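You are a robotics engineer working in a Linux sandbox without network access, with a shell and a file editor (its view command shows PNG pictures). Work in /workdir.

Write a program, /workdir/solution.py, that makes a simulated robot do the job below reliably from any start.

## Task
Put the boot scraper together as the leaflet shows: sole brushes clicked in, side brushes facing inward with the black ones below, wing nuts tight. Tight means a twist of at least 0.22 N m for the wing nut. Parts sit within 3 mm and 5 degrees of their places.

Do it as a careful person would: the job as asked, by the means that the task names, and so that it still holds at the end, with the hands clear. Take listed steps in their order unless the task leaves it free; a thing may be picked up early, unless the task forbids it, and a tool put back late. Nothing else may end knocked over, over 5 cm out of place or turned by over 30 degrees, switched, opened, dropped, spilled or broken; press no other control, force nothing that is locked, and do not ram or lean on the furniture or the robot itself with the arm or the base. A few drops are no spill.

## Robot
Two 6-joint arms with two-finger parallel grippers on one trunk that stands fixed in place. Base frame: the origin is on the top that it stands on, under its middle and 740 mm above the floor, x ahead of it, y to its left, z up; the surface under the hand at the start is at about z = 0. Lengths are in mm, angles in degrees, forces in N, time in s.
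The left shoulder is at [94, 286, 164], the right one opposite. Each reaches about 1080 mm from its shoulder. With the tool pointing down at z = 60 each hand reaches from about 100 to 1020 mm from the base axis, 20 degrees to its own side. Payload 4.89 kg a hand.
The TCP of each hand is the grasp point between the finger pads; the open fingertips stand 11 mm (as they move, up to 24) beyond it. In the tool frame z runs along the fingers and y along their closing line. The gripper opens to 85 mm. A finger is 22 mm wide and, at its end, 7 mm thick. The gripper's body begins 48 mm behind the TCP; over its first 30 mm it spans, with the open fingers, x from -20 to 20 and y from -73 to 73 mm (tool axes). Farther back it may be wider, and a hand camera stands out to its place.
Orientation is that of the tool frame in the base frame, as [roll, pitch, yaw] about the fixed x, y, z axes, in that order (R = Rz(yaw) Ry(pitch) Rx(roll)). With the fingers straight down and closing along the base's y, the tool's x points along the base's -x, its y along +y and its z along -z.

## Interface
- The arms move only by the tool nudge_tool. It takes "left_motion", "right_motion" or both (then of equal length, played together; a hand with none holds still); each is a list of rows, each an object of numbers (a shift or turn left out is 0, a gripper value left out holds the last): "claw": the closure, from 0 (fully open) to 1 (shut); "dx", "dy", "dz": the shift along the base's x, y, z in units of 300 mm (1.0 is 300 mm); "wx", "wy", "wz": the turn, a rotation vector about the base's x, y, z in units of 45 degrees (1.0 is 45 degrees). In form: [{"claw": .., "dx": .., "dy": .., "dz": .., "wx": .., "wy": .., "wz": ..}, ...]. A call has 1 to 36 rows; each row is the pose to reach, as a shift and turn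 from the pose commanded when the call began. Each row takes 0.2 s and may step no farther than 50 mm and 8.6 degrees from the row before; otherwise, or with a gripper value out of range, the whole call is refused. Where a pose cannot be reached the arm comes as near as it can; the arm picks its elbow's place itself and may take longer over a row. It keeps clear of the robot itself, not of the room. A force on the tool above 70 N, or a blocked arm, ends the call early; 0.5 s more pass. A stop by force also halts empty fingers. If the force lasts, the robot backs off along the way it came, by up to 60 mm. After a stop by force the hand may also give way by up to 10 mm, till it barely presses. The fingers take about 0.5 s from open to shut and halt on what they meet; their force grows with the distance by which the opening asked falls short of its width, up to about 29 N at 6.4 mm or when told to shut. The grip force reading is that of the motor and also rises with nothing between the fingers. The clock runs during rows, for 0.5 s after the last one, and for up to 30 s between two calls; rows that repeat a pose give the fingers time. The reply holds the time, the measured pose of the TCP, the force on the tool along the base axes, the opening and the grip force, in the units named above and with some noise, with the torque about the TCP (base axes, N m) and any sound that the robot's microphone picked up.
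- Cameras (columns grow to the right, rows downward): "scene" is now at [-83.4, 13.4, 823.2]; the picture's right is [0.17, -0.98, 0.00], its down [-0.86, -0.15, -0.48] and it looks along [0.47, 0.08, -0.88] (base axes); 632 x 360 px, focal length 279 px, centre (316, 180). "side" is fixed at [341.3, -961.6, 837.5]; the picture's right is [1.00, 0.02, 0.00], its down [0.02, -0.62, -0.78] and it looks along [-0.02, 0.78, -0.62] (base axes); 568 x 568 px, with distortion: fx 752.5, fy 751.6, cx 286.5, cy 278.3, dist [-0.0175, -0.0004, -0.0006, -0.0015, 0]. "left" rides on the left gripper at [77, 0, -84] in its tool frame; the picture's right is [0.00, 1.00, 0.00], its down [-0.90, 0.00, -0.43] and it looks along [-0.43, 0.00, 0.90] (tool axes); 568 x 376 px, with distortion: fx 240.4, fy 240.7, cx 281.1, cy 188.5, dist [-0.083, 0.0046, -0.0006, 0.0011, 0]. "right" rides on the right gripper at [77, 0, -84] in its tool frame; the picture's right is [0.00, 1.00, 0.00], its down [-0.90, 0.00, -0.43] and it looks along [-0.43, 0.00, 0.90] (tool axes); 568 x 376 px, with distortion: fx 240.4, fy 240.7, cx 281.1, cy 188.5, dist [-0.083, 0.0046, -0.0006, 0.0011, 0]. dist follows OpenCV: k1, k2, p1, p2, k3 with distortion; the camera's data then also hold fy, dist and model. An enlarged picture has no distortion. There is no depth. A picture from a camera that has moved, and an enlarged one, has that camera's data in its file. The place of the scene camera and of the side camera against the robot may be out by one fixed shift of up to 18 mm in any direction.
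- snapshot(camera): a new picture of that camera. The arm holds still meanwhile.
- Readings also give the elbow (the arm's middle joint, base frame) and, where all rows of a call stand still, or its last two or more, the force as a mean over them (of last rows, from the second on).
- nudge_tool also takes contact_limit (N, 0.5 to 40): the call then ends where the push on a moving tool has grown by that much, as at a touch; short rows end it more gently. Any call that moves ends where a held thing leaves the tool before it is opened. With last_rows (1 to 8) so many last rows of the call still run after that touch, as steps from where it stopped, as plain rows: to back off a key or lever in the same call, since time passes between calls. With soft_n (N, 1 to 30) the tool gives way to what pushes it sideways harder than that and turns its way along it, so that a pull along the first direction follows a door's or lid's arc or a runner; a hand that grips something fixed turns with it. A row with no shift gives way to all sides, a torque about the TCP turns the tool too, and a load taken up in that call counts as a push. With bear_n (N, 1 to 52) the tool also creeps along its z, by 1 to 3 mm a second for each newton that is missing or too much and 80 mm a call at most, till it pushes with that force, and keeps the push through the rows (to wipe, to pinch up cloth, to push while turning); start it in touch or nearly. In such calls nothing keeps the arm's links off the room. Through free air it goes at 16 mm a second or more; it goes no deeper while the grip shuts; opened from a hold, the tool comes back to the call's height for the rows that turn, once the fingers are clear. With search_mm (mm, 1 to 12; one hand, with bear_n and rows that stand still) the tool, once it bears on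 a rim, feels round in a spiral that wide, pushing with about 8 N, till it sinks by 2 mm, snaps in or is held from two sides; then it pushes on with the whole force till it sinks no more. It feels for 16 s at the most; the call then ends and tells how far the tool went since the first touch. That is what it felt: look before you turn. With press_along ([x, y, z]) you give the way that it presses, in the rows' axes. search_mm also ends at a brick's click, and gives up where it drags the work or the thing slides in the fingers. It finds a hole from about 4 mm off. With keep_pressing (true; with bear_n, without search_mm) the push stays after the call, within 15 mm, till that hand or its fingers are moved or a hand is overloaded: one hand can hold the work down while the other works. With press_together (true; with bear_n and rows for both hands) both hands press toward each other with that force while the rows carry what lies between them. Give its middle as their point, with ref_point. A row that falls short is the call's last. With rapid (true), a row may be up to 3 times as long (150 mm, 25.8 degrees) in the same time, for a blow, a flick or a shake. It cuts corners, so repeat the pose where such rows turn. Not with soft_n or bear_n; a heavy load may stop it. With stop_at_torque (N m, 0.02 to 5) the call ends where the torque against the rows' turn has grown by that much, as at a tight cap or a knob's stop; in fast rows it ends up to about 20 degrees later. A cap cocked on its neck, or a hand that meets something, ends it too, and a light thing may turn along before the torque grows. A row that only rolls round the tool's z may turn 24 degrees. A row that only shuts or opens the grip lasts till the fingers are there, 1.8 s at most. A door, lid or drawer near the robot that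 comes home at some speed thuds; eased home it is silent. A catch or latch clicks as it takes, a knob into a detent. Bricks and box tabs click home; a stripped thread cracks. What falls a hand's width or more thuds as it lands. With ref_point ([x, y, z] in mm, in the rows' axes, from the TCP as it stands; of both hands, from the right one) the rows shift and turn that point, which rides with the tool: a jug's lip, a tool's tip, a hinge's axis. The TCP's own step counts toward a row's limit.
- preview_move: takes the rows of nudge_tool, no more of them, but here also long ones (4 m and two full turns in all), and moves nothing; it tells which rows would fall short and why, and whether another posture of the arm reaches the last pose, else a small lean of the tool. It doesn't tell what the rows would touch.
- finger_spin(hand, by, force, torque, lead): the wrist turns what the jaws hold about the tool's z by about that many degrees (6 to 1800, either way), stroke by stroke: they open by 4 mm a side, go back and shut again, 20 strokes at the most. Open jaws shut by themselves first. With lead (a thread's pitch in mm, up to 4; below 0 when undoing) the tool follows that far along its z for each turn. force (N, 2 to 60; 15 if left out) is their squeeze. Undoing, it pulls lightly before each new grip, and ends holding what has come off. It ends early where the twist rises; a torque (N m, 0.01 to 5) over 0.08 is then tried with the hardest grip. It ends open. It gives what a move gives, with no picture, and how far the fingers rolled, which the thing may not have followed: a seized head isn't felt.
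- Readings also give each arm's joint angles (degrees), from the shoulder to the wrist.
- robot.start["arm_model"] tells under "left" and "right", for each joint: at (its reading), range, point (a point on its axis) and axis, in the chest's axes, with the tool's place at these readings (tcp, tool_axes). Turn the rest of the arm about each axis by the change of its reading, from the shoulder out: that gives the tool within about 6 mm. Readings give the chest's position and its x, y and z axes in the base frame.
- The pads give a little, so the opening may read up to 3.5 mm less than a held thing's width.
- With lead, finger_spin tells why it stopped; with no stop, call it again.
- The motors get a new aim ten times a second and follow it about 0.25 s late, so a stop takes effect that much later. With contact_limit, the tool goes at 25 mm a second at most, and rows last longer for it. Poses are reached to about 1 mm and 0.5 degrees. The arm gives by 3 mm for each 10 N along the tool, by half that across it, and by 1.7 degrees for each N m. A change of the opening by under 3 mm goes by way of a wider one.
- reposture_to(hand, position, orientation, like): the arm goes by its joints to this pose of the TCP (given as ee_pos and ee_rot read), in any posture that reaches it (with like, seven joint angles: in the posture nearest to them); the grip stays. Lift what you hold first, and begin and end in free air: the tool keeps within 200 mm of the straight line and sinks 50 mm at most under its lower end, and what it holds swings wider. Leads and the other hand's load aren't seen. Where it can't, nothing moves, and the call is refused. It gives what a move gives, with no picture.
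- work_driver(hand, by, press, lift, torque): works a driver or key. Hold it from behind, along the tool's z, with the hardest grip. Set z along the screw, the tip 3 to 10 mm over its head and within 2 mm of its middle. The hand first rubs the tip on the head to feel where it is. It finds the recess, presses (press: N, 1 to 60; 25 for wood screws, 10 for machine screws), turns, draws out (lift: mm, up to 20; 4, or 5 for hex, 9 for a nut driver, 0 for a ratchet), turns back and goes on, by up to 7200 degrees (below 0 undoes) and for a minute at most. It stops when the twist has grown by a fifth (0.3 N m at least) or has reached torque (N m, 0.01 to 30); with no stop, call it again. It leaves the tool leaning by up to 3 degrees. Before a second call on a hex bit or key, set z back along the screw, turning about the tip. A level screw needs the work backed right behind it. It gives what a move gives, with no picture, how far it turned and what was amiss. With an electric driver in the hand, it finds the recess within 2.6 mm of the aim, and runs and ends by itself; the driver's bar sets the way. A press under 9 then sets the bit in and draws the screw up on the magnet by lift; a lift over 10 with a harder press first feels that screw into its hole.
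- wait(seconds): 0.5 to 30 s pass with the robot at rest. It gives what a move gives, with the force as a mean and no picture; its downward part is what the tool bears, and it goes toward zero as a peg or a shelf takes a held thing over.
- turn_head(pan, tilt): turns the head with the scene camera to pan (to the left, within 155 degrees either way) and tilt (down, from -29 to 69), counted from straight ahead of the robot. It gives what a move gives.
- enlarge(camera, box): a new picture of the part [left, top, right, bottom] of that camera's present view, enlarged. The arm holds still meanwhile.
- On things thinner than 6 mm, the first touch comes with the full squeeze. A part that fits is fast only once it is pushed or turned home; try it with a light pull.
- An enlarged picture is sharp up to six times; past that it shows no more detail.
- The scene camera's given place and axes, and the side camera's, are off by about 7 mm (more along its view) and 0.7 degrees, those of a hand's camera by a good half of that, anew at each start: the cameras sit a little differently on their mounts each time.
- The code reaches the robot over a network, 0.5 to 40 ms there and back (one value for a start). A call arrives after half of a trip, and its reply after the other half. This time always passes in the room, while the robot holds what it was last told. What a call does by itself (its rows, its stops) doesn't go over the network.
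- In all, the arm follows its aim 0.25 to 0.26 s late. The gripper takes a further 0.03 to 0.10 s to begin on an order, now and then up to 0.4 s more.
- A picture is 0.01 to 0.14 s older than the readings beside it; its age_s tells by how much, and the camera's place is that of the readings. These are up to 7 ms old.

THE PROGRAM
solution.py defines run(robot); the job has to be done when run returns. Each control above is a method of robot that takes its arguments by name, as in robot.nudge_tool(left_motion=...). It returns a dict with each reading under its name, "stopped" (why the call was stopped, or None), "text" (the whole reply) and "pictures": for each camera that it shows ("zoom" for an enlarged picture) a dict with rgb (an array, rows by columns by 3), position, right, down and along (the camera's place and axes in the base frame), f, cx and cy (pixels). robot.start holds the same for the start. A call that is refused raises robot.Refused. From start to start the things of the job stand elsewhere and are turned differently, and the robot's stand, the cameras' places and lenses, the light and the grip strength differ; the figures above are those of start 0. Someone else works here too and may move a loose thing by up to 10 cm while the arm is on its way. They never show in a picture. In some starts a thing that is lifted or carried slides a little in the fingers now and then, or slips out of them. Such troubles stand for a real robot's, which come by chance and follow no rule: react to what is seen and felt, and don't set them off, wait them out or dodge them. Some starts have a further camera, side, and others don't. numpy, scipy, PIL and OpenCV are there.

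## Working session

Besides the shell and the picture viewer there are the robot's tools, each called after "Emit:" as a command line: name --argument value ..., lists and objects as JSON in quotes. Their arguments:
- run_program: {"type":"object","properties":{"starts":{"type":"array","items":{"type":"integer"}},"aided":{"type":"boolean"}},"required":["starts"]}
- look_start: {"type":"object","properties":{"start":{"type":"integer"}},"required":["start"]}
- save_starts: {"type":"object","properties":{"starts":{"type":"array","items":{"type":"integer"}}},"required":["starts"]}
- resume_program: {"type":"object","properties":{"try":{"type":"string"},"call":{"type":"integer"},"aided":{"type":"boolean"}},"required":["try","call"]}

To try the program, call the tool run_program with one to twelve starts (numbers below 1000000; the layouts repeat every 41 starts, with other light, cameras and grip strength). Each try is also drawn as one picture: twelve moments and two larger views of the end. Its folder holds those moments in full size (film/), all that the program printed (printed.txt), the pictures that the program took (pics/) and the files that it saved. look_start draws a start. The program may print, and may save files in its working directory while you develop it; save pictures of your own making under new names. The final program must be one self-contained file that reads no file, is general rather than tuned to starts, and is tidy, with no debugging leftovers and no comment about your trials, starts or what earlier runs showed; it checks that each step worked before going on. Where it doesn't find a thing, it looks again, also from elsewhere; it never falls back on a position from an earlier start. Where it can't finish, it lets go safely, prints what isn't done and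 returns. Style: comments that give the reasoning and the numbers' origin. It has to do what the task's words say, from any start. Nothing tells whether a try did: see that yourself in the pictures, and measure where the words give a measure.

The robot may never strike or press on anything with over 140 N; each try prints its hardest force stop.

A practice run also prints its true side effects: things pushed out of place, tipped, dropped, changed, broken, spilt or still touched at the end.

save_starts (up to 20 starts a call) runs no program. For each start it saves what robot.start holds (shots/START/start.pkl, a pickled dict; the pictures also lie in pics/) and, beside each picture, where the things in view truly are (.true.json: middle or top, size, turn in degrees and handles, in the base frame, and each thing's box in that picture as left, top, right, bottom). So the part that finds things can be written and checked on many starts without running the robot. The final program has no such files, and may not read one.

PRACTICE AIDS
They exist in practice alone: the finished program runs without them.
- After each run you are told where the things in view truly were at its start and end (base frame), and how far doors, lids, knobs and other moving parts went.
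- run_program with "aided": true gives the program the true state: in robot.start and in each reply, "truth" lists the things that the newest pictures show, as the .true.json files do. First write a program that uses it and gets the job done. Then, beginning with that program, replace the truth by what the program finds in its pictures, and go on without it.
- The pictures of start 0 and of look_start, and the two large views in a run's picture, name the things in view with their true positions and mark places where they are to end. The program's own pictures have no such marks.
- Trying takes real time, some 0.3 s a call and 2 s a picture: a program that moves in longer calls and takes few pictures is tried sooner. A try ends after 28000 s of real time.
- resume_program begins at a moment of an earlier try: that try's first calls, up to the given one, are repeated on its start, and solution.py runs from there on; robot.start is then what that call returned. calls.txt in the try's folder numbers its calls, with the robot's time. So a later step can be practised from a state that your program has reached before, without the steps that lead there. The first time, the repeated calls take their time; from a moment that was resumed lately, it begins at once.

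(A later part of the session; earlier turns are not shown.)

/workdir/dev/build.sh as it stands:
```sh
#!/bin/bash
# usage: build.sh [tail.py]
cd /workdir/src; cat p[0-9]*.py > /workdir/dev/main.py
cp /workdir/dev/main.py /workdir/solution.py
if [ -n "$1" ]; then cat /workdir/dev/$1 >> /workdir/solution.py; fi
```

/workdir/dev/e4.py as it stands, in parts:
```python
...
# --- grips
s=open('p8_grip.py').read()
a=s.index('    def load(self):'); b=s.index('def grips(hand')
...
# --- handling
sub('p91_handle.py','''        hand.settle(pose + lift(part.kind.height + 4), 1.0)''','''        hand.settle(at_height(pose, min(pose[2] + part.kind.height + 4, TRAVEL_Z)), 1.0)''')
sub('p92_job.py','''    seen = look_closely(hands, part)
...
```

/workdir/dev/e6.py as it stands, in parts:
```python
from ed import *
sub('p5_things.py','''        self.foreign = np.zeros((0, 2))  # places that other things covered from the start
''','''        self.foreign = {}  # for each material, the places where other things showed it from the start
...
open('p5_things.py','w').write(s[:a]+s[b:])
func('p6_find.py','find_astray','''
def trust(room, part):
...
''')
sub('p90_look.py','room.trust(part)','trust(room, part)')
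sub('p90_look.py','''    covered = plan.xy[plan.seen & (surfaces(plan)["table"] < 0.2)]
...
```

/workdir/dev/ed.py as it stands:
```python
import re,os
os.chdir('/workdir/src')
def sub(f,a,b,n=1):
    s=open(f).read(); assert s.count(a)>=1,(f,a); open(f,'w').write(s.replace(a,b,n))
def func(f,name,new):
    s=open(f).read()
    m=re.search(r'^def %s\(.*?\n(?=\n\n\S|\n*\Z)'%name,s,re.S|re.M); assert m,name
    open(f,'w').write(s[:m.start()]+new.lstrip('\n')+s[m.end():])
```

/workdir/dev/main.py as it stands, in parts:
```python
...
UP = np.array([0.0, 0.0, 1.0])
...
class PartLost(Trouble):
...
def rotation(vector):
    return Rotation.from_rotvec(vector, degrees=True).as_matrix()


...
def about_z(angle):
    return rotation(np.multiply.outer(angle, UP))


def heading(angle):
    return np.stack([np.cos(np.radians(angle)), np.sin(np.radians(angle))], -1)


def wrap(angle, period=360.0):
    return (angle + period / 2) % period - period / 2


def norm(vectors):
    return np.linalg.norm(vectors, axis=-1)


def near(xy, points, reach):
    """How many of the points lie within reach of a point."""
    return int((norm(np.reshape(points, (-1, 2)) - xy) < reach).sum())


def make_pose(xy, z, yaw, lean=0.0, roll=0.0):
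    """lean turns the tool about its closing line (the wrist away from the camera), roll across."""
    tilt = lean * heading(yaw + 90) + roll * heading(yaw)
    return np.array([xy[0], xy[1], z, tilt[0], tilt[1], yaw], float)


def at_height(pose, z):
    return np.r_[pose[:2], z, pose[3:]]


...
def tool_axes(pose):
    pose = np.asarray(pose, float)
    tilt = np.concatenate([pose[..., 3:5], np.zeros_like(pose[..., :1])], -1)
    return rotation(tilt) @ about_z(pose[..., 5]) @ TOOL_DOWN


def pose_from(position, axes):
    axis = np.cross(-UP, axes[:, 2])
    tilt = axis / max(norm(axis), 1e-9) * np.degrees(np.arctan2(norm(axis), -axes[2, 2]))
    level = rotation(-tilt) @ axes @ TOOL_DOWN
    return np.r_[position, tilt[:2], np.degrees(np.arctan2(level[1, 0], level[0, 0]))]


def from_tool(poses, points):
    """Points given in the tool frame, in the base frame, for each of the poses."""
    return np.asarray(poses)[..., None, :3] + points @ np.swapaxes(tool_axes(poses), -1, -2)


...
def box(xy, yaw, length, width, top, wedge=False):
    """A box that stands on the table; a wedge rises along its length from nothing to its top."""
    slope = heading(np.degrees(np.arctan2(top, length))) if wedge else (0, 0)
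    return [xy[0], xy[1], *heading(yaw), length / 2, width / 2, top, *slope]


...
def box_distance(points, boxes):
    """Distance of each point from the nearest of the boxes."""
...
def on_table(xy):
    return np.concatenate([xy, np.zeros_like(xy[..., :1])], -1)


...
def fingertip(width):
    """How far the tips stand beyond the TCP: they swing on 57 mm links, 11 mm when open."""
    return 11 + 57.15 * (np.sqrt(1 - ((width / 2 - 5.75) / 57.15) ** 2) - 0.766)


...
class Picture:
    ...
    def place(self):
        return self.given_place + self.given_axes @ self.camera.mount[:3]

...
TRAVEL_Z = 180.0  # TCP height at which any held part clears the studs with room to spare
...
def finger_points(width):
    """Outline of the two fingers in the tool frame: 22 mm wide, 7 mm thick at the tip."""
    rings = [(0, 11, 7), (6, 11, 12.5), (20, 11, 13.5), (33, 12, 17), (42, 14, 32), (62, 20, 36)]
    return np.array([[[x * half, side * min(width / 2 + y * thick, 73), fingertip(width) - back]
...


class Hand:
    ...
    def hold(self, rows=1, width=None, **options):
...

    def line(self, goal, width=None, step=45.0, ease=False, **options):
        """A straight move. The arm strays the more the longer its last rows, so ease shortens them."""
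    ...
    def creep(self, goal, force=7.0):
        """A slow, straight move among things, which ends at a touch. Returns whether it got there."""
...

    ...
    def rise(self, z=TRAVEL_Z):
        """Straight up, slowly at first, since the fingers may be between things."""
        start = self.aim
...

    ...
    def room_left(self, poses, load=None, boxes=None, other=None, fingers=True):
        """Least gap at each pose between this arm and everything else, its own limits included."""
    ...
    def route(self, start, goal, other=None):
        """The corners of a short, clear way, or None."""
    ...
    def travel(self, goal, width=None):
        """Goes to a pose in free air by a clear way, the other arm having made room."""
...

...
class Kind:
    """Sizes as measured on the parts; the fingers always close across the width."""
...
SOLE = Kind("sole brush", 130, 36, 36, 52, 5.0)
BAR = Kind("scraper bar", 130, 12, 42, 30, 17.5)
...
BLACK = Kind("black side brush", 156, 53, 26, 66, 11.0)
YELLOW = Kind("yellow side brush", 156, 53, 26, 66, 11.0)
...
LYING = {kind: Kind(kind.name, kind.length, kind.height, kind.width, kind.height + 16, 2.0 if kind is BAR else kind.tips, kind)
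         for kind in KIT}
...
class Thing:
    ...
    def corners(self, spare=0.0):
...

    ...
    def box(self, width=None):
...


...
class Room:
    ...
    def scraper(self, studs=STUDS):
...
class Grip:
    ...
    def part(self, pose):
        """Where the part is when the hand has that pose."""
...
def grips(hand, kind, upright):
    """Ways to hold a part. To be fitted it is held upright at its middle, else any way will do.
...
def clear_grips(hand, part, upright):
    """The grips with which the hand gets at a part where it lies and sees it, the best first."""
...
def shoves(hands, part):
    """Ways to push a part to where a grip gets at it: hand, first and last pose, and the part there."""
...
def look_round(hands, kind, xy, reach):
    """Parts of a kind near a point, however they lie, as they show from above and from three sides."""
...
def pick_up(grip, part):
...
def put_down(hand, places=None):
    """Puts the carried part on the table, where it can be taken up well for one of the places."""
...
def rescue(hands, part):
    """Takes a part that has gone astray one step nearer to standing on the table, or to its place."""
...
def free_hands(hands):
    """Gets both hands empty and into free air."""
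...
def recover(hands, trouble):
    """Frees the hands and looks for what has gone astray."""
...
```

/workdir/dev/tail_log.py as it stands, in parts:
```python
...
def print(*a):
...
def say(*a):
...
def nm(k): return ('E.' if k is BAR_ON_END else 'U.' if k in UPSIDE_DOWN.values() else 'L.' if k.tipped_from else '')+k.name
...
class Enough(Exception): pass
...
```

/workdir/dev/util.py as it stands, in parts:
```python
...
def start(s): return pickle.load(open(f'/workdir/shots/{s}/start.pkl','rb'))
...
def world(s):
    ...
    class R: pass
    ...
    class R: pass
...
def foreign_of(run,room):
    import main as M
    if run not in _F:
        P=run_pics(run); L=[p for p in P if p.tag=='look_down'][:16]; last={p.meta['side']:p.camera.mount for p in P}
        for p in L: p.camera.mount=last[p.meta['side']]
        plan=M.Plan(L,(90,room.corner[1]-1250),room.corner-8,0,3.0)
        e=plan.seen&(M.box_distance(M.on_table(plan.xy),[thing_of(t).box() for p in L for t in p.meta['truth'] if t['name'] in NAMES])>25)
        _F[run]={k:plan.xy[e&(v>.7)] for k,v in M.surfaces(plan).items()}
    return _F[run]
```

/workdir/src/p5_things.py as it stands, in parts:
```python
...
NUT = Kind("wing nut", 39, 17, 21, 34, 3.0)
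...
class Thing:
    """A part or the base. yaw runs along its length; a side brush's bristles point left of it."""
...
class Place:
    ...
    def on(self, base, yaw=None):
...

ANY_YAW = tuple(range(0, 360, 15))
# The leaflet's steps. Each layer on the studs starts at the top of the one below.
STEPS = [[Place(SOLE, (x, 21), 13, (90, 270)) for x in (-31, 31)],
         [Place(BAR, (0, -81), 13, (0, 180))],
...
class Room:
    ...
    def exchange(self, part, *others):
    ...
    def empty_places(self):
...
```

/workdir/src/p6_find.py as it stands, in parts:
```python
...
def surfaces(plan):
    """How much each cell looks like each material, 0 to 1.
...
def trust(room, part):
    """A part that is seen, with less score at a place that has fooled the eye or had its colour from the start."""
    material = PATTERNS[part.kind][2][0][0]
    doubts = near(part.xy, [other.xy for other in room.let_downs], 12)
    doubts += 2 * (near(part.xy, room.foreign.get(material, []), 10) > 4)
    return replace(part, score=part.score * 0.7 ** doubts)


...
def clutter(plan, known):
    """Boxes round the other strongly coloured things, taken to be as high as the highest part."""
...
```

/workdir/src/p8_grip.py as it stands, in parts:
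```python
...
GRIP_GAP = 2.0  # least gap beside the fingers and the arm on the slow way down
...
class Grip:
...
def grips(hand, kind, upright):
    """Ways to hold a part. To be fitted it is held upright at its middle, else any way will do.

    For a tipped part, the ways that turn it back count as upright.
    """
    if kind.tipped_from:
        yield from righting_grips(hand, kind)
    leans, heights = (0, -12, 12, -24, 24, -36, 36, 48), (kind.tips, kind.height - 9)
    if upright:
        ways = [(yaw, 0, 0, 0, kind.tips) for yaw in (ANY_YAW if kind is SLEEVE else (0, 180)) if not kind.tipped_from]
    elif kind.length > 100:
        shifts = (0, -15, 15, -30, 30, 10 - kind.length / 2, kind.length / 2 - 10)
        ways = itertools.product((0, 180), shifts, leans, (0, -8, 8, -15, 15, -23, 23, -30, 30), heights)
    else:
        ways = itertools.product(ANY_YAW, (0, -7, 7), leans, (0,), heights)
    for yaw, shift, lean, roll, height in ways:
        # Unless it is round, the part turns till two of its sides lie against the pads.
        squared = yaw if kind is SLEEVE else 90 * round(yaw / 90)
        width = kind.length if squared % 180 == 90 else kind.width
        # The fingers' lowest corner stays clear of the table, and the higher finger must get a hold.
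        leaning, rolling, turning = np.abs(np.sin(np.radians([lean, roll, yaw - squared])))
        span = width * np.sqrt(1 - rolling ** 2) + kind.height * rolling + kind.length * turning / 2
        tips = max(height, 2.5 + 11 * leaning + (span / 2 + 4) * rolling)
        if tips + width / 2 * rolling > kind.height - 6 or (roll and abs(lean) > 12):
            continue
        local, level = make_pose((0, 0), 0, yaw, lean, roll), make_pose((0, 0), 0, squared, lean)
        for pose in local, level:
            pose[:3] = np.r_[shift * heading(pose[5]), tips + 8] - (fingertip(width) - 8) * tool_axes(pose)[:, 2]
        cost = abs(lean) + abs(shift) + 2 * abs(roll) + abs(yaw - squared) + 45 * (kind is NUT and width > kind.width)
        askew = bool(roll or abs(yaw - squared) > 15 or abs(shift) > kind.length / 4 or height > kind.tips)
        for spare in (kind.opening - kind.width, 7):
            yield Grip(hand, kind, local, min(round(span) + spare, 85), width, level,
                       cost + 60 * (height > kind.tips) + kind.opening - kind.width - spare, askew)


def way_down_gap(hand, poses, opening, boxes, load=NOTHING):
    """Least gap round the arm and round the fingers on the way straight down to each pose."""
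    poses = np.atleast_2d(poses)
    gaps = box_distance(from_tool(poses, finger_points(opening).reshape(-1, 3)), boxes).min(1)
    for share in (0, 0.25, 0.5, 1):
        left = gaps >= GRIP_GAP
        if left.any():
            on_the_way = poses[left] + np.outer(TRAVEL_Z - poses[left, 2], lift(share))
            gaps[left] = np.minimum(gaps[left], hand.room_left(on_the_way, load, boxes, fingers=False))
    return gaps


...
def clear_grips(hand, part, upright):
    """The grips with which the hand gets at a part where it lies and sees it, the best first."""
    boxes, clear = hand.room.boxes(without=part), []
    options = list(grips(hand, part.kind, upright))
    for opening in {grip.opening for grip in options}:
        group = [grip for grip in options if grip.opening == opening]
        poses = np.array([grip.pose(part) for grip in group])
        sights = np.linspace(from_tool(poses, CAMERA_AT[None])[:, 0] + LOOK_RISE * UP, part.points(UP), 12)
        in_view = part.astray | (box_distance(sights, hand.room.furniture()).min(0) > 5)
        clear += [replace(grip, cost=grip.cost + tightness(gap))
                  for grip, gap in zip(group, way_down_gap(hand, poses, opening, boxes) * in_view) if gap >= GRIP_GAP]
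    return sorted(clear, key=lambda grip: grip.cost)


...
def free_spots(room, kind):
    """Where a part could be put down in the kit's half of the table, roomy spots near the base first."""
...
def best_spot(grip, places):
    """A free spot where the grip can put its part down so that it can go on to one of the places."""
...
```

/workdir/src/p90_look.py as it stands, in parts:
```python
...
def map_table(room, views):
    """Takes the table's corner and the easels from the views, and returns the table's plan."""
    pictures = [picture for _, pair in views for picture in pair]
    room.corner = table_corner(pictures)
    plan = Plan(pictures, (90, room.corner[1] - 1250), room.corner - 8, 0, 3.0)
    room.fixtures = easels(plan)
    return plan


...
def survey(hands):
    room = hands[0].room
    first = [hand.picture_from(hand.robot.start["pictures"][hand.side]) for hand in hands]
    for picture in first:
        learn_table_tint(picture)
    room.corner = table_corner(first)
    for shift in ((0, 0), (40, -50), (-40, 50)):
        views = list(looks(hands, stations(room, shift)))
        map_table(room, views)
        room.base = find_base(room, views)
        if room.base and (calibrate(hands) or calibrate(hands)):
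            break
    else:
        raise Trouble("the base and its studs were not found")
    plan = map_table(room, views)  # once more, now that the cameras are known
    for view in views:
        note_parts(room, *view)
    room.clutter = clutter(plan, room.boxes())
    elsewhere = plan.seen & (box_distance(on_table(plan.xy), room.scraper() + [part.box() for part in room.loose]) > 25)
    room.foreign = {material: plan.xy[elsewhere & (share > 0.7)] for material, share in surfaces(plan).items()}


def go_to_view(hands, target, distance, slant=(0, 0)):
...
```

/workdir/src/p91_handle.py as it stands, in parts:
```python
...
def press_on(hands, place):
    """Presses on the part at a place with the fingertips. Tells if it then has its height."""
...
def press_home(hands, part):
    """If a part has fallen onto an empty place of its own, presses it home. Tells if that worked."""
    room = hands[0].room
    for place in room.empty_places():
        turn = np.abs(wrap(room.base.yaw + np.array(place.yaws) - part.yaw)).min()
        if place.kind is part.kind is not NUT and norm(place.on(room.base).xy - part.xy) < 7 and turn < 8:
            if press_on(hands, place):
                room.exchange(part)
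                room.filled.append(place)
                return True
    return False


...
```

```bash
cd /workdir/dev; cat > e7.py <<'E'
from ed import *
sub('p6_find.py','''    """A part that is seen, with less score at a place that has fooled the eye or had its colour from the start."""
''','''    """A part that is seen, its score weighed by where it is.

    It counts less at a place that has fooled the eye or had its colour from the start, and more
    at an empty place of its own, where a stud and fences hide much of it.
    """
''')
sub('p6_find.py','''    return replace(part, score=part.score * 0.7 ** doubts)''','''    doubts -= any(place.holds(part, room.base) for place in room.empty_places())
    return replace(part, score=min(part.score * 0.7 ** doubts, 1))''')
sub('p5_things.py','''

ANY_YAW =''','''
    def holds(self, part, base):
        """Whether a part is seen about here, if not quite home."""
        turn = np.abs(wrap(base.yaw + np.array(self.yaws) - part.yaw)).min()
        return part.kind is self.kind and norm(self.on(base).xy - part.xy) < 7 and turn < 8 and part.z < self.z + 25


ANY_YAW =''')
sub('p91_handle.py','''        turn = np.abs(wrap(room.base.yaw + np.array(place.yaws) - part.yaw)).min()
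        if place.kind is part.kind is not NUT and norm(place.on(room.base).xy - part.xy) < 7 and turn < 8:
            if press_on(hands, place):
                room.exchange(part)
                room.filled.append(place)
                return True
''','''        if part.kind is not NUT and place.holds(part, room.base) and press_on(hands, place):
            room.exchange(part)
            room.filled.append(place)
            return True
''')
sub('p90_look.py','room.corner[1] - 1250','room.corner[1] - 1400')
sub('../dev/util.py','room.corner[1]-1250','room.corner[1]-1400')
E
python e7.py; ./build.sh; python t38.py 023_start42 470 560; ./tr.sh 023_start50 | tail -22; cat > t39.py <<'E'
from util import *; import main as M, itertools, time
np.set_printoptions(precision=1,suppress=True,linewidth=200)
room,H=world(9); room.base=M.Thing(M.BASE,np.array([259,124.9]),271.); room.loose=[]
room.filled=list(itertools.chain(*M.STEPS))[:-1]
p=M.Thing(M.NUT,np.array([205.,120]),12,13,.9,True); room.loose=[p]
print((p.xy-room.base.xy)@M.about_z(room.base.yaw)[:2,:2])
for h in H:
    t=time.time(); g=M.clear_grips(h,p,False); print(h.side,len(g),[(x.local,x.cost) for x in g[:2]],time.time()-t)
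t=time.time(); print([(s[0].side,s[1],s[2]) for s in itertools.islice(M.shoves(H,p),2)],time.time()-t)
E
python t39.py
```

```text
481 [253.4 146.2 120. ] ['*sleeve (255 143 z13 y0) 0.84', '*sleeve (352 140 z69 y0) 0.46', '*sleeve (304 46 z8 y0) 0.38'] | T [([255, 144, 27], 0)] 6.9s
489 [297.2 236.5 170. ] ['*sleeve (257 145 z18 y0) 0.69', '*sleeve (352 138 z67 y0) 0.47', '*L.sleeve (270 331 z80 y22) 0.46'] | T [([371, 325, 27], 0), ([255, 144, 27], 0)] 11.6s
497 [446.2 212.6  45. ] [] | T [] 0.8s
505 [446.2 212.6 120. ] ['*L.sleeve (357 137 z79 y116) 0.51', '*sleeve (526 265 z6 y0) 0.40', '*sleeve (526 142 z12 y0) 0.40'] | T [] 9.4s
513 [297.2 236.5 170. ] ['*sleeve (255 143 z15 y0) 0.64', '*sleeve (350 137 z66 y0) 0.49', '*L.sleeve (369 323 z78 y149) 0.49'] | T [([371, 325, 27], 0), ([255, 144, 27], 0)] 12.7s
543 [ 497.5 -405.9   45. ] ['*sleeve (532 -373 z18 y0) 0.43', '*sleeve (532 -393 z6 y0) 0.38', '*sleeve (530 -431 z21 y0) 0.36'] | T [] 2.6s
551 [ 497.5 -405.9  120. ] ['*sleeve (498 -530 z12 y0) 0.63', '*sleeve (532 -383 z18 y0) 0.40', '*sleeve (532 -356 z24 y0) 0.39'] | T [] 4.3s
559 [ 497.9 -529.4   45. ] ['*sleeve (498 -531 z0 y0) 0.62', '*sleeve (530 -535 z24 y0) 0.35', '*sleeve (530 -501 z21 y0) 0.35'] | T [] 2.3s
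1343 2369 T advance : no wing nut can be got at
1343 2369 search wing nut [205.3 120.6]
1351 2383 round [205.3 120.6] 120 ['*wing nut (205 120 z13 y12) 0.96 t-e [-0.3 -0.3] dz -0.7 yaw -0.0 tilt 0', '*wing nut (220 65 z73 y15) 0.76 true-e
1351 2383 known ['*wing nut (205 120 z13 y12) 0.96']
1351 2383 CLOSE *wing nut (205 120 z13 y12) 0.96
1359 2399 round [205.2 120.4] 45 ['*wing nut (205 121 z12 y14) 0.95 t-e [-0.4 -0.6] dz 0.5 yaw -2.0 tilt 0']
1359 2399 SHOVE False *wing nut (205 121 z12 y14) 0.95
1359 2399 T advance : no wing nut can be got at
1359 2399 search wing nut [205.3 120.6]
1367 2410 round [205.3 120.6] 120 ['*wing nut (205 121 z13 y11) 0.96 t-e [ 0. -0.6] dz -0.4 yaw 0.9 tilt 0', '*wing nut (304 72 z102 y5) 0.80 true-est
1367 2410 known ['*wing nut (205 121 z13 y11) 0.96']
1367 2410 CLOSE *wing nut (205 121 z13 y11) 0.96
1375 2426 round [204.9 120.6] 45 ['*wing nut (205 120 z12 y12) 0.94 t-e [-0.4 -0.3] dz 0.2 yaw -0.1 tilt 0']
1375 2426 SHOVE False *wing nut (205 120 z12 y12) 0.94
1375 2426 T advance : no wing nut can be got at
1375 2426 search wing nut [205.3 120.4]
1383 2438 round [205.3 120.4] 120 ['*wing nut (205 120 z13 y10) 0.95 t-e [-0.1 -0.5] dz -0.6 yaw 1.7 tilt 0', '*wing nut (304 71 z102 y5) 0.77 true-es
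1383 2438 known ['*wing nut (205 120 z13 y10) 0.95']
1383 2438 CLOSE *wing nut (205 120 z13 y10) 0.95
1391 2453 round [205.1 120.5] 45 ['*wing nut (206 120 z12 y13) 0.93 t-e [-0.5 0.1] dz 0.3 yaw -0.6 tilt 0']
1391 2453 SHOVE False *wing nut (206 120 z12 y13) 0.93
1391 2453 T advance : no wing nut can be got at
[  4.  -54.1]
left 0 [] 1.335667371749878
right 0 [] 1.0596303939819336
[] 0.21123814582824707
```

```bash
cd /workdir/dev; cat > e8.py <<'E'
from ed import *
sub('p6_find.py','''doubts += 2 * (near(part.xy, room.foreign.get(material, []), 10) > 4)''','''doubts += 1.5 * (near(part.xy, room.foreign.get(material, []), 25) > 10)''')
sub('p90_look.py','''    elsewhere = plan.seen & (box_distance(on_table(plan.xy), room.scraper() + [part.box() for part in room.loose]) > 25)
''','''    elsewhere = plan.seen & (box_distance(on_table(plan.xy), room.boxes()) > 25)
''')
sub('p90_look.py','''    room.clutter = clutter(plan, room.boxes())
''','')
sub('p90_look.py','''for material, share in surfaces(plan).items()}
''','''for material, share in surfaces(plan).items()}
    room.clutter = clutter(plan, room.boxes())
''')
sub('p90_look.py','''    plan = map_table(room, views)  # once more, now that the cameras are known
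''','''    plan = map_table(room, views)  # once more, now that the cameras are known
''')
E
python e8.py; ./build.sh; python t38.py 023_start42 540 560; cat >> t39.py <<'E'
for h in H:
    boxes=room.boxes(without=p); G=list(M.grips(h,p.kind,False)); R=[]
    for g in G:
        pose=g.pose(p); f=M.box_distance(M.from_tool(pose,M.finger_points(g.opening).reshape(-1,3)),boxes).min()
        if f>0: R.append((f,h.room_left(pose,M.NOTHING,boxes,fingers=False)[0],g.local,g.opening))
    for r in sorted(R,key=lambda r:-min(r[:2]))[:6]: print(h.side,r)
E
python t39.py
```

```text
543 [ 497.5 -405.9   45. ] ['*sleeve (498 -443 z26 y0) 0.39', '*sleeve (498 -414 z16 y0) 0.37', '*sleeve (541 -419 z0 y0) 0.28'] | T [] 2.4s
551 [ 497.5 -405.9  120. ] ['*sleeve (498 -444 z24 y0) 0.38', '*sleeve (498 -414 z16 y0) 0.37', '*sleeve (498 -530 z12 y0) 0.37'] | T [] 4.3s
559 [ 497.9 -529.4   45. ] ['*sleeve (497 -563 z25 y0) 0.40', '*sleeve (498 -534 z17 y0) 0.38', '*sleeve (540 -553 z0 y0) 0.23'] | T [] 2.1s
[  4.  -54.1]
left 0 [] 0.939462423324585
right 0 [] 0.910527229309082
[] 0.14953231811523438
```

```bash
cd /workdir/dev; cat >> t39.py <<'E'
h=H[0]
R=[]
for g in G:
    pose=g.pose(p); pts=M.from_tool(pose,M.finger_points(g.opening).reshape(-1,3)); d=M.box_distance(pts,boxes)
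    R.append(((d<1).sum(),g.local,g.opening,[np.round((q-np.r_[room.base.xy,0])@M.about_z(room.base.yaw)).tolist() for q in pts[d<1]][:5]))
for r in sorted(R,key=lambda r:r[0])[:8]: print(r)
E
python t39.py
```

```text
[  4.  -54.1]
left 0 [] 1.6927251815795898
right 0 [] 1.7693045139312744
[] 0.2453908920288086
(np.int64(1), array([ -6.8,   1.8,  36.3,  -0. ,   0. , 165. ]), 29, [[55.0, -45.0, 88.0]])
(np.int64(1), array([ -6.8,   1.8,  36.3,   0. ,   0. , 345. ]), 29, [[55.0, -45.0, 88.0]])
(np.int64(4), array([ -6.8,   1.8,  27.3,  -0. ,   0. , 165. ]), 29, [[-17.0, -49.0, 17.0], [17.0, -74.0, 50.0], [34.0, -75.0, 50.0], [55.0, -45.0, 79.0]])
(np.int64(4), array([ -6.8,   1.8,  36.3,  -0. ,   0. , 165. ]), 39, [[35.0, -74.0, 33.0], [36.0, -74.0, 47.0], [56.0, -51.0, 69.0], [60.0, -45.0, 89.0]])
(np.int64(4), array([ -3.5,   0.9,  36. ,   3.1,  11.6, 165. ]), 29, [[17.0, -74.0, 28.0], [24.0, -75.0, 28.0], [55.0, -53.0, 86.0], [56.0, -34.0, 82.0]])
(np.int64(4), array([-10. ,   2.7,  36. ,  -3.1, -11.6, 165. ]), 39, [[22.0, -76.0, 44.0], [35.0, -77.0, 44.0], [55.0, -58.0, 71.0], [59.0, -57.0, 92.0]])
(np.int64(4), array([ -6.8,   1.8,  27.3,   0. ,   0. , 345. ]), 29, [[17.0, -74.0, 50.0], [34.0, -75.0, 50.0], [55.0, -45.0, 79.0], [-17.0, -49.0, 17.0]])
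(np.int64(4), array([ -6.8,   1.8,  36.3,   0. ,   0. , 345. ]), 39, [[35.0, -74.0, 33.0], [36.0, -74.0, 47.0], [56.0, -51.0, 69.0], [60.0, -45.0, 89.0]])
```

```bash
cd /workdir/dev; cat > e9.py <<'E'
from ed import *
sub('p8_grip.py','''        ways = [(yaw, 0, 0, 0, kind.tips) for''','''        ways = [(yaw, 0, 0, 0, 0, kind.tips) for''')
sub('p8_grip.py','''itertools.product((0, 180), shifts, leans, (0,''','''itertools.product((0, 180), shifts, (0,), leans, (0,''')
sub('p8_grip.py','''        ways = itertools.product(ANY_YAW, (0, -7, 7), leans, (0,), heights)
    for yaw, shift, lean, roll, height in ways:''','''        ways = [*itertools.product(ANY_YAW, (0, -7, 7), (0,), leans, (0,), heights),
                *itertools.product(ANY_YAW, (0, -7, 7), (-3, 3), (0,), (0,), heights)]
    for yaw, shift, aside, lean, roll, height in ways:''')
sub('p8_grip.py','''        cost = abs(lean) + abs(shift) + 2 * abs(roll) + abs(yaw - squared) + 45 * (kind is NUT and width > kind.width)
        askew = bool(roll or abs''','''        local[:2] += aside * heading(yaw + 90)
        cost = abs(lean) + abs(shift) + 10 * abs(aside) + 2 * abs(roll) + abs(yaw - squared)
        cost += 45 * (kind is NUT and width > kind.width)
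        askew = bool(roll or aside or abs''')
E
python e9.py; ./build.sh; python t39.py | head -4
```

```text
[  4.  -54.1]
left 0 [] 2.2580695152282715
right 0 [] 2.0634827613830566
[] 0.2401292324066162
```

```bash
cd /workdir/dev; python t39.py | tail -n +5 | cut -c1-250
```

```text
left (np.float32(1.2226443), np.float64(9.257848739624023), array([ -6. ,   4.7,  36.3,  -0. ,   0. , 165. ]), 29)
left (np.float32(1.2226443), np.float64(9.257848739624023), array([ -6. ,   4.7,  36.3,   0. ,   0. , 345. ]), 29)
right (np.float32(1.2226443), np.float64(9.257848739624023), array([ -6. ,   4.7,  36.3,  -0. ,   0. , 165. ]), 29)
right (np.float32(1.2226443), np.float64(9.257848739624023), array([ -6. ,   4.7,  36.3,   0. ,   0. , 345. ]), 29)
(np.int64(0), array([ -6. ,   4.7,  36.3,  -0. ,   0. , 165. ]), 29, [])
(np.int64(0), array([ -6. ,   4.7,  36.3,   0. ,   0. , 345. ]), 29, [])
(np.int64(1), array([ -6.8,   1.8,  36.3,  -0. ,   0. , 165. ]), 29, [[55.0, -45.0, 88.0]])
(np.int64(1), array([ -6.8,   1.8,  36.3,   0. ,   0. , 345. ]), 29, [[55.0, -45.0, 88.0]])
(np.int64(3), array([ 0. ,  3. , 36.3,  0. ,  0. ,  0. ]), 24, [[18.0, -40.0, 25.0], [23.0, -39.0, 31.0], [24.0, -39.0, 45.0]])
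(np.int64(3), array([ -6. ,   4.7,  27.3,  -0. ,   0. , 165. ]), 29, [[-13.0, -49.0, 17.0], [-20.0, -48.0, 17.0], [31.0, -75.0, 50.0]])
(np.int64(3), array([ -7.5,  -1.1,  36.3,  -0. ,   0. , 165. ]), 29, [[33.0, -74.0, 32.0], [34.0, -74.0, 46.0], [58.0, -45.0, 88.0]])
(np.int64(3), array([  0. ,   3. ,  36.3,  -0. ,   0. , 180. ]), 24, [[18.0, -40.0, 25.0], [23.0, -39.0, 31.0], [24.0, -39.0, 45.0]])
```

```bash
cd /workdir/dev; cat > e10.py <<'E'
from ed import *
sub('p8_grip.py','''        left = gaps >= GRIP_GAP
''','''        left = gaps > 0
''')
sub('p8_grip.py','''    boxes, clear = hand.room.boxes(without=part), []
''','''    boxes, clear = hand.room.boxes(without=part), []
    least = GRIP_GAP / 4 if part.astray else GRIP_GAP  # one that has fallen into a gap is felt for
''')
sub('p8_grip.py','''* in_view) if gap >= GRIP_GAP]''','''* in_view) if gap >= least]''')
E
python e10.py; ./build.sh; python t39.py | head -3 | cut -c1-200
cat > right_hooks.py <<'E'

LIMIT=14; MAXT=1500
def tip(hands,part,angle,first=(0,0)):
    room=hands[0].room; kind=part.kind
    opts=[]
    for hand in hands:
        for yaw,lean in ([first,(first[0]+180,-first[1])]):
            width=kind.length if yaw%180 else kind.width
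            local=make_pose((0,0),0,yaw,lean)
            z=max(kind.height-14,3) if not lean else 5
            local[:3]=np.array([0,4*bool(lean),z])-tool_axes(local)@[-np.sign(lean)*9,0,fingertip(width)-3*bool(lean)]
            g=Grip(hand,kind,local,width+14,width,local,askew=True)
            gap=way_down_gap(hand,g.pose(part),g.opening,room.boxes(without=part))[0]
            if gap>2: opts.append((gap,g))
    if not opts: say('TIP no grip'); return None
    g=max(opts,key=lambda o:o[0])[1]; hand=g.hand
    pick_up(g,part)
    R=rotation([angle,0,0]); L=hand.grip.local
    new=pose_from(R@L[:3],R@tool_axes(L)); C=Thing(kind,np.zeros(2),0).corners()@R.T
    low=min(C[:,2].min(),from_tool(new,finger_points(hand.width+14).reshape(-1,3))[:,2].min())
    new[:3]-=np.r_[C.mean(0)[:2],low-3]
    g2=Grip(hand,kind,new,hand.width+14,hand.width,new)
    big=Kind('x',kind.length+20,90,40,0,0)
    spots=free_spots(room,big if kind.length>100 else replace(big,length=70,width=70)) or free_spots(room,kind)
    for s in [replace(s,kind=kind,yaw=s.yaw+t) for s in spots for t in (0,180)]:
        pose=g2.pose(s)
        if way_down_gap(hand,pose,g2.opening,room.boxes())[0]>10 and hand.route(hand.aim,at_height(pose,TRAVEL_Z)): break
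    else:
        say('TIP no spot'); put_down(hand); return None
    hand.travel(at_height(pose,TRAVEL_Z)); hand.creep(pose,5); hand.grip=None; hand.hold(3,hand.width+14)
    hand.line(hand.aim-np.r_[50*tool_axes(hand.aim)[:,2],0,0,0],step=5); hand.rise()
    say('TIPPED',nm(kind),angle,s.xy,s.yaw)
    return s
def settle_strays(hands,trouble):
    room=hands[0].room
    for i in range(9):
        try:
            if trouble is not None: recover(hands,trouble)
            trouble=None
            strays=[p for p in room.loose if p.astray]
            if not strays: say('RIGHTED in',i); return
            rescue(hands,max(strays,key=lambda p:p.score))
        except Trouble as e: trouble=e
    say('GAVE UP'); free_hands(hands)
    for p in room.loose:
        if p.astray: room.exchange(p); room.clutter.append(p.box())
def scenario(hands,kind,steps):
    room=hands[0].room; say('=== SCENARIO',kind.name,steps)
    if G['t']>MAXT: raise Enough()
    for part in [p for p in room.loose if p.kind is kind]:
        s=tip(hands,part,*steps[0])
        if s is not None: break
    else: return
    for step in steps[1:]:
        f=look_round(hands,kind,s.xy,60)
        if not f or f[0].kind is not LYING[kind]: break
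        room.loose.append(f[0]); s2=tip(hands,f[0],*step)
        if s2 is None: room.exchange(f[0]); break
        s=s2
    settle_strays(hands,PartLost('x',s))
def assemble(hands):
    rng=np.random.default_rng(int(abs(hands[0].first_pose[:3]).sum()*10))
    for kind,steps in SCEN:
        try: scenario(hands,kind,steps)
        except Trouble as e: say('SCENARIO TROUBLE',e); free_hands(hands)
SCEN=[(BAR,[(40,)]),(BLACK,[(65,)]),(SOLE,[(-55,),(-55,)]),(NUT,[(-90,(270,45)),(-90,(270,45))]),(BAR,[(-40,)]),(YELLOW,[(65,)])]
E
cat tail_log.py right_hooks.py > tail_right.py; ./build.sh tail_right.py
cat > t40.py <<'E'
from util import *; import main as M, time
np.set_printoptions(precision=1,suppress=True,linewidth=200)
for s in (3,4,5,9,12,13):
    room,H=world(s); bar=[p for p in room.loose if p.kind is M.BAR][0]
    flat=M.replace(bar,kind=M.LYING[M.BAR],astray=True); room.exchange(bar,flat); t=time.time()
    G=[g for h in H for g in M.clear_grips(h,flat,False)[:1]]; g=min(G,key=lambda g:g.cost); print(s,g.hand.side,g.local,g.cost,g.righted is not None,end=' | ')
    if g.righted:
        room.exchange(flat); h=g.hand; h.grip=g.righted; sp=M.best_spot(g.righted,None); print(sp and (sp.xy,sp.yaw),sp and h.route(M.at_height(g.pose(flat),180),M.at_height(g.righted.pose(sp),180)) is not None,end=' | ')
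        if sp:
            h.grip=None; room.loose.append(sp); sp.astray=True; g=min([g for h in H for g in M.clear_grips(h,sp,False)[:1]],key=lambda g:g.cost); print(g.hand.side,g.pose(sp),g.cost,end=' | ')
            room.exchange(sp); h=g.hand; h.grip=g.righted; s2=M.best_spot(g.righted,None); print(s2 and (s2.xy,s2.yaw),s2 and h.route(M.at_height(g.pose(sp),180),M.at_height(g.righted.pose(s2),180)) is not None,end='')
    print(' %.1fs'%(time.time()-t))
E
python t40.py
```

```text
[  4.  -54.1]
left 2 [(array([ -6. ,   4.7,  36.3,  -0. ,   0. , 165. ]), np.float32(175.88678)), (array([ -6. ,   4.7,  36.3,   0. ,   0. , 345. ]), np.float32(175.88678))] 1.7115211486816406
right 2 [(array([ -6. ,   4.7,  36.3,  -0. ,   0. , 165. ]), np.float32(175.88678)), (array([ -6. ,   4.7,  36.3,   0. ,   0. , 345. ]), np.float32(175.88678))] 1.6629657745361328
3 left [  2.7  -0.   26.4   0.   30.  180. ] -100 True | (array([445., 531.]), 45) True | left [458.2 544.2  83.2 -42.4  42.4  45. ] -100 | (array([470., 381.]), 90) True 11.3s
4 left [ -2.7   0.   26.4  -0.  -30.    0. ] -51.905716 True | (array([495., 331.]), 180) True | right [476.3 331.   83.2  -0.  -60.  180. ] -60.066204 | (array([470., 281.]), 90) True 12.5s
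5 left [  0.9   0.   26.6  -0.  -20.    0. ] -97.830894 True | (array([470., 106.]), 180) True | left [ 451.3  106.    83.2   -0.   -60.  -180. ] -100 | (array([120., 181.]), 90) True 13.0sTraceback (most recent call last):
  File "/workdir/dev/t40.py", line 6, in <module>
    G=[g for h in H for g in M.clear_grips(h,flat,False)[:1]]; g=min(G,key=lambda g:g.cost); print(s,g.hand.side,g.local,g.cost,g.righted is not None,end=' | ')
                                                                 ~~~^^^^^^^^^^^^^^^^^^^^^^^
ValueError: min() iterable argument is empty
```

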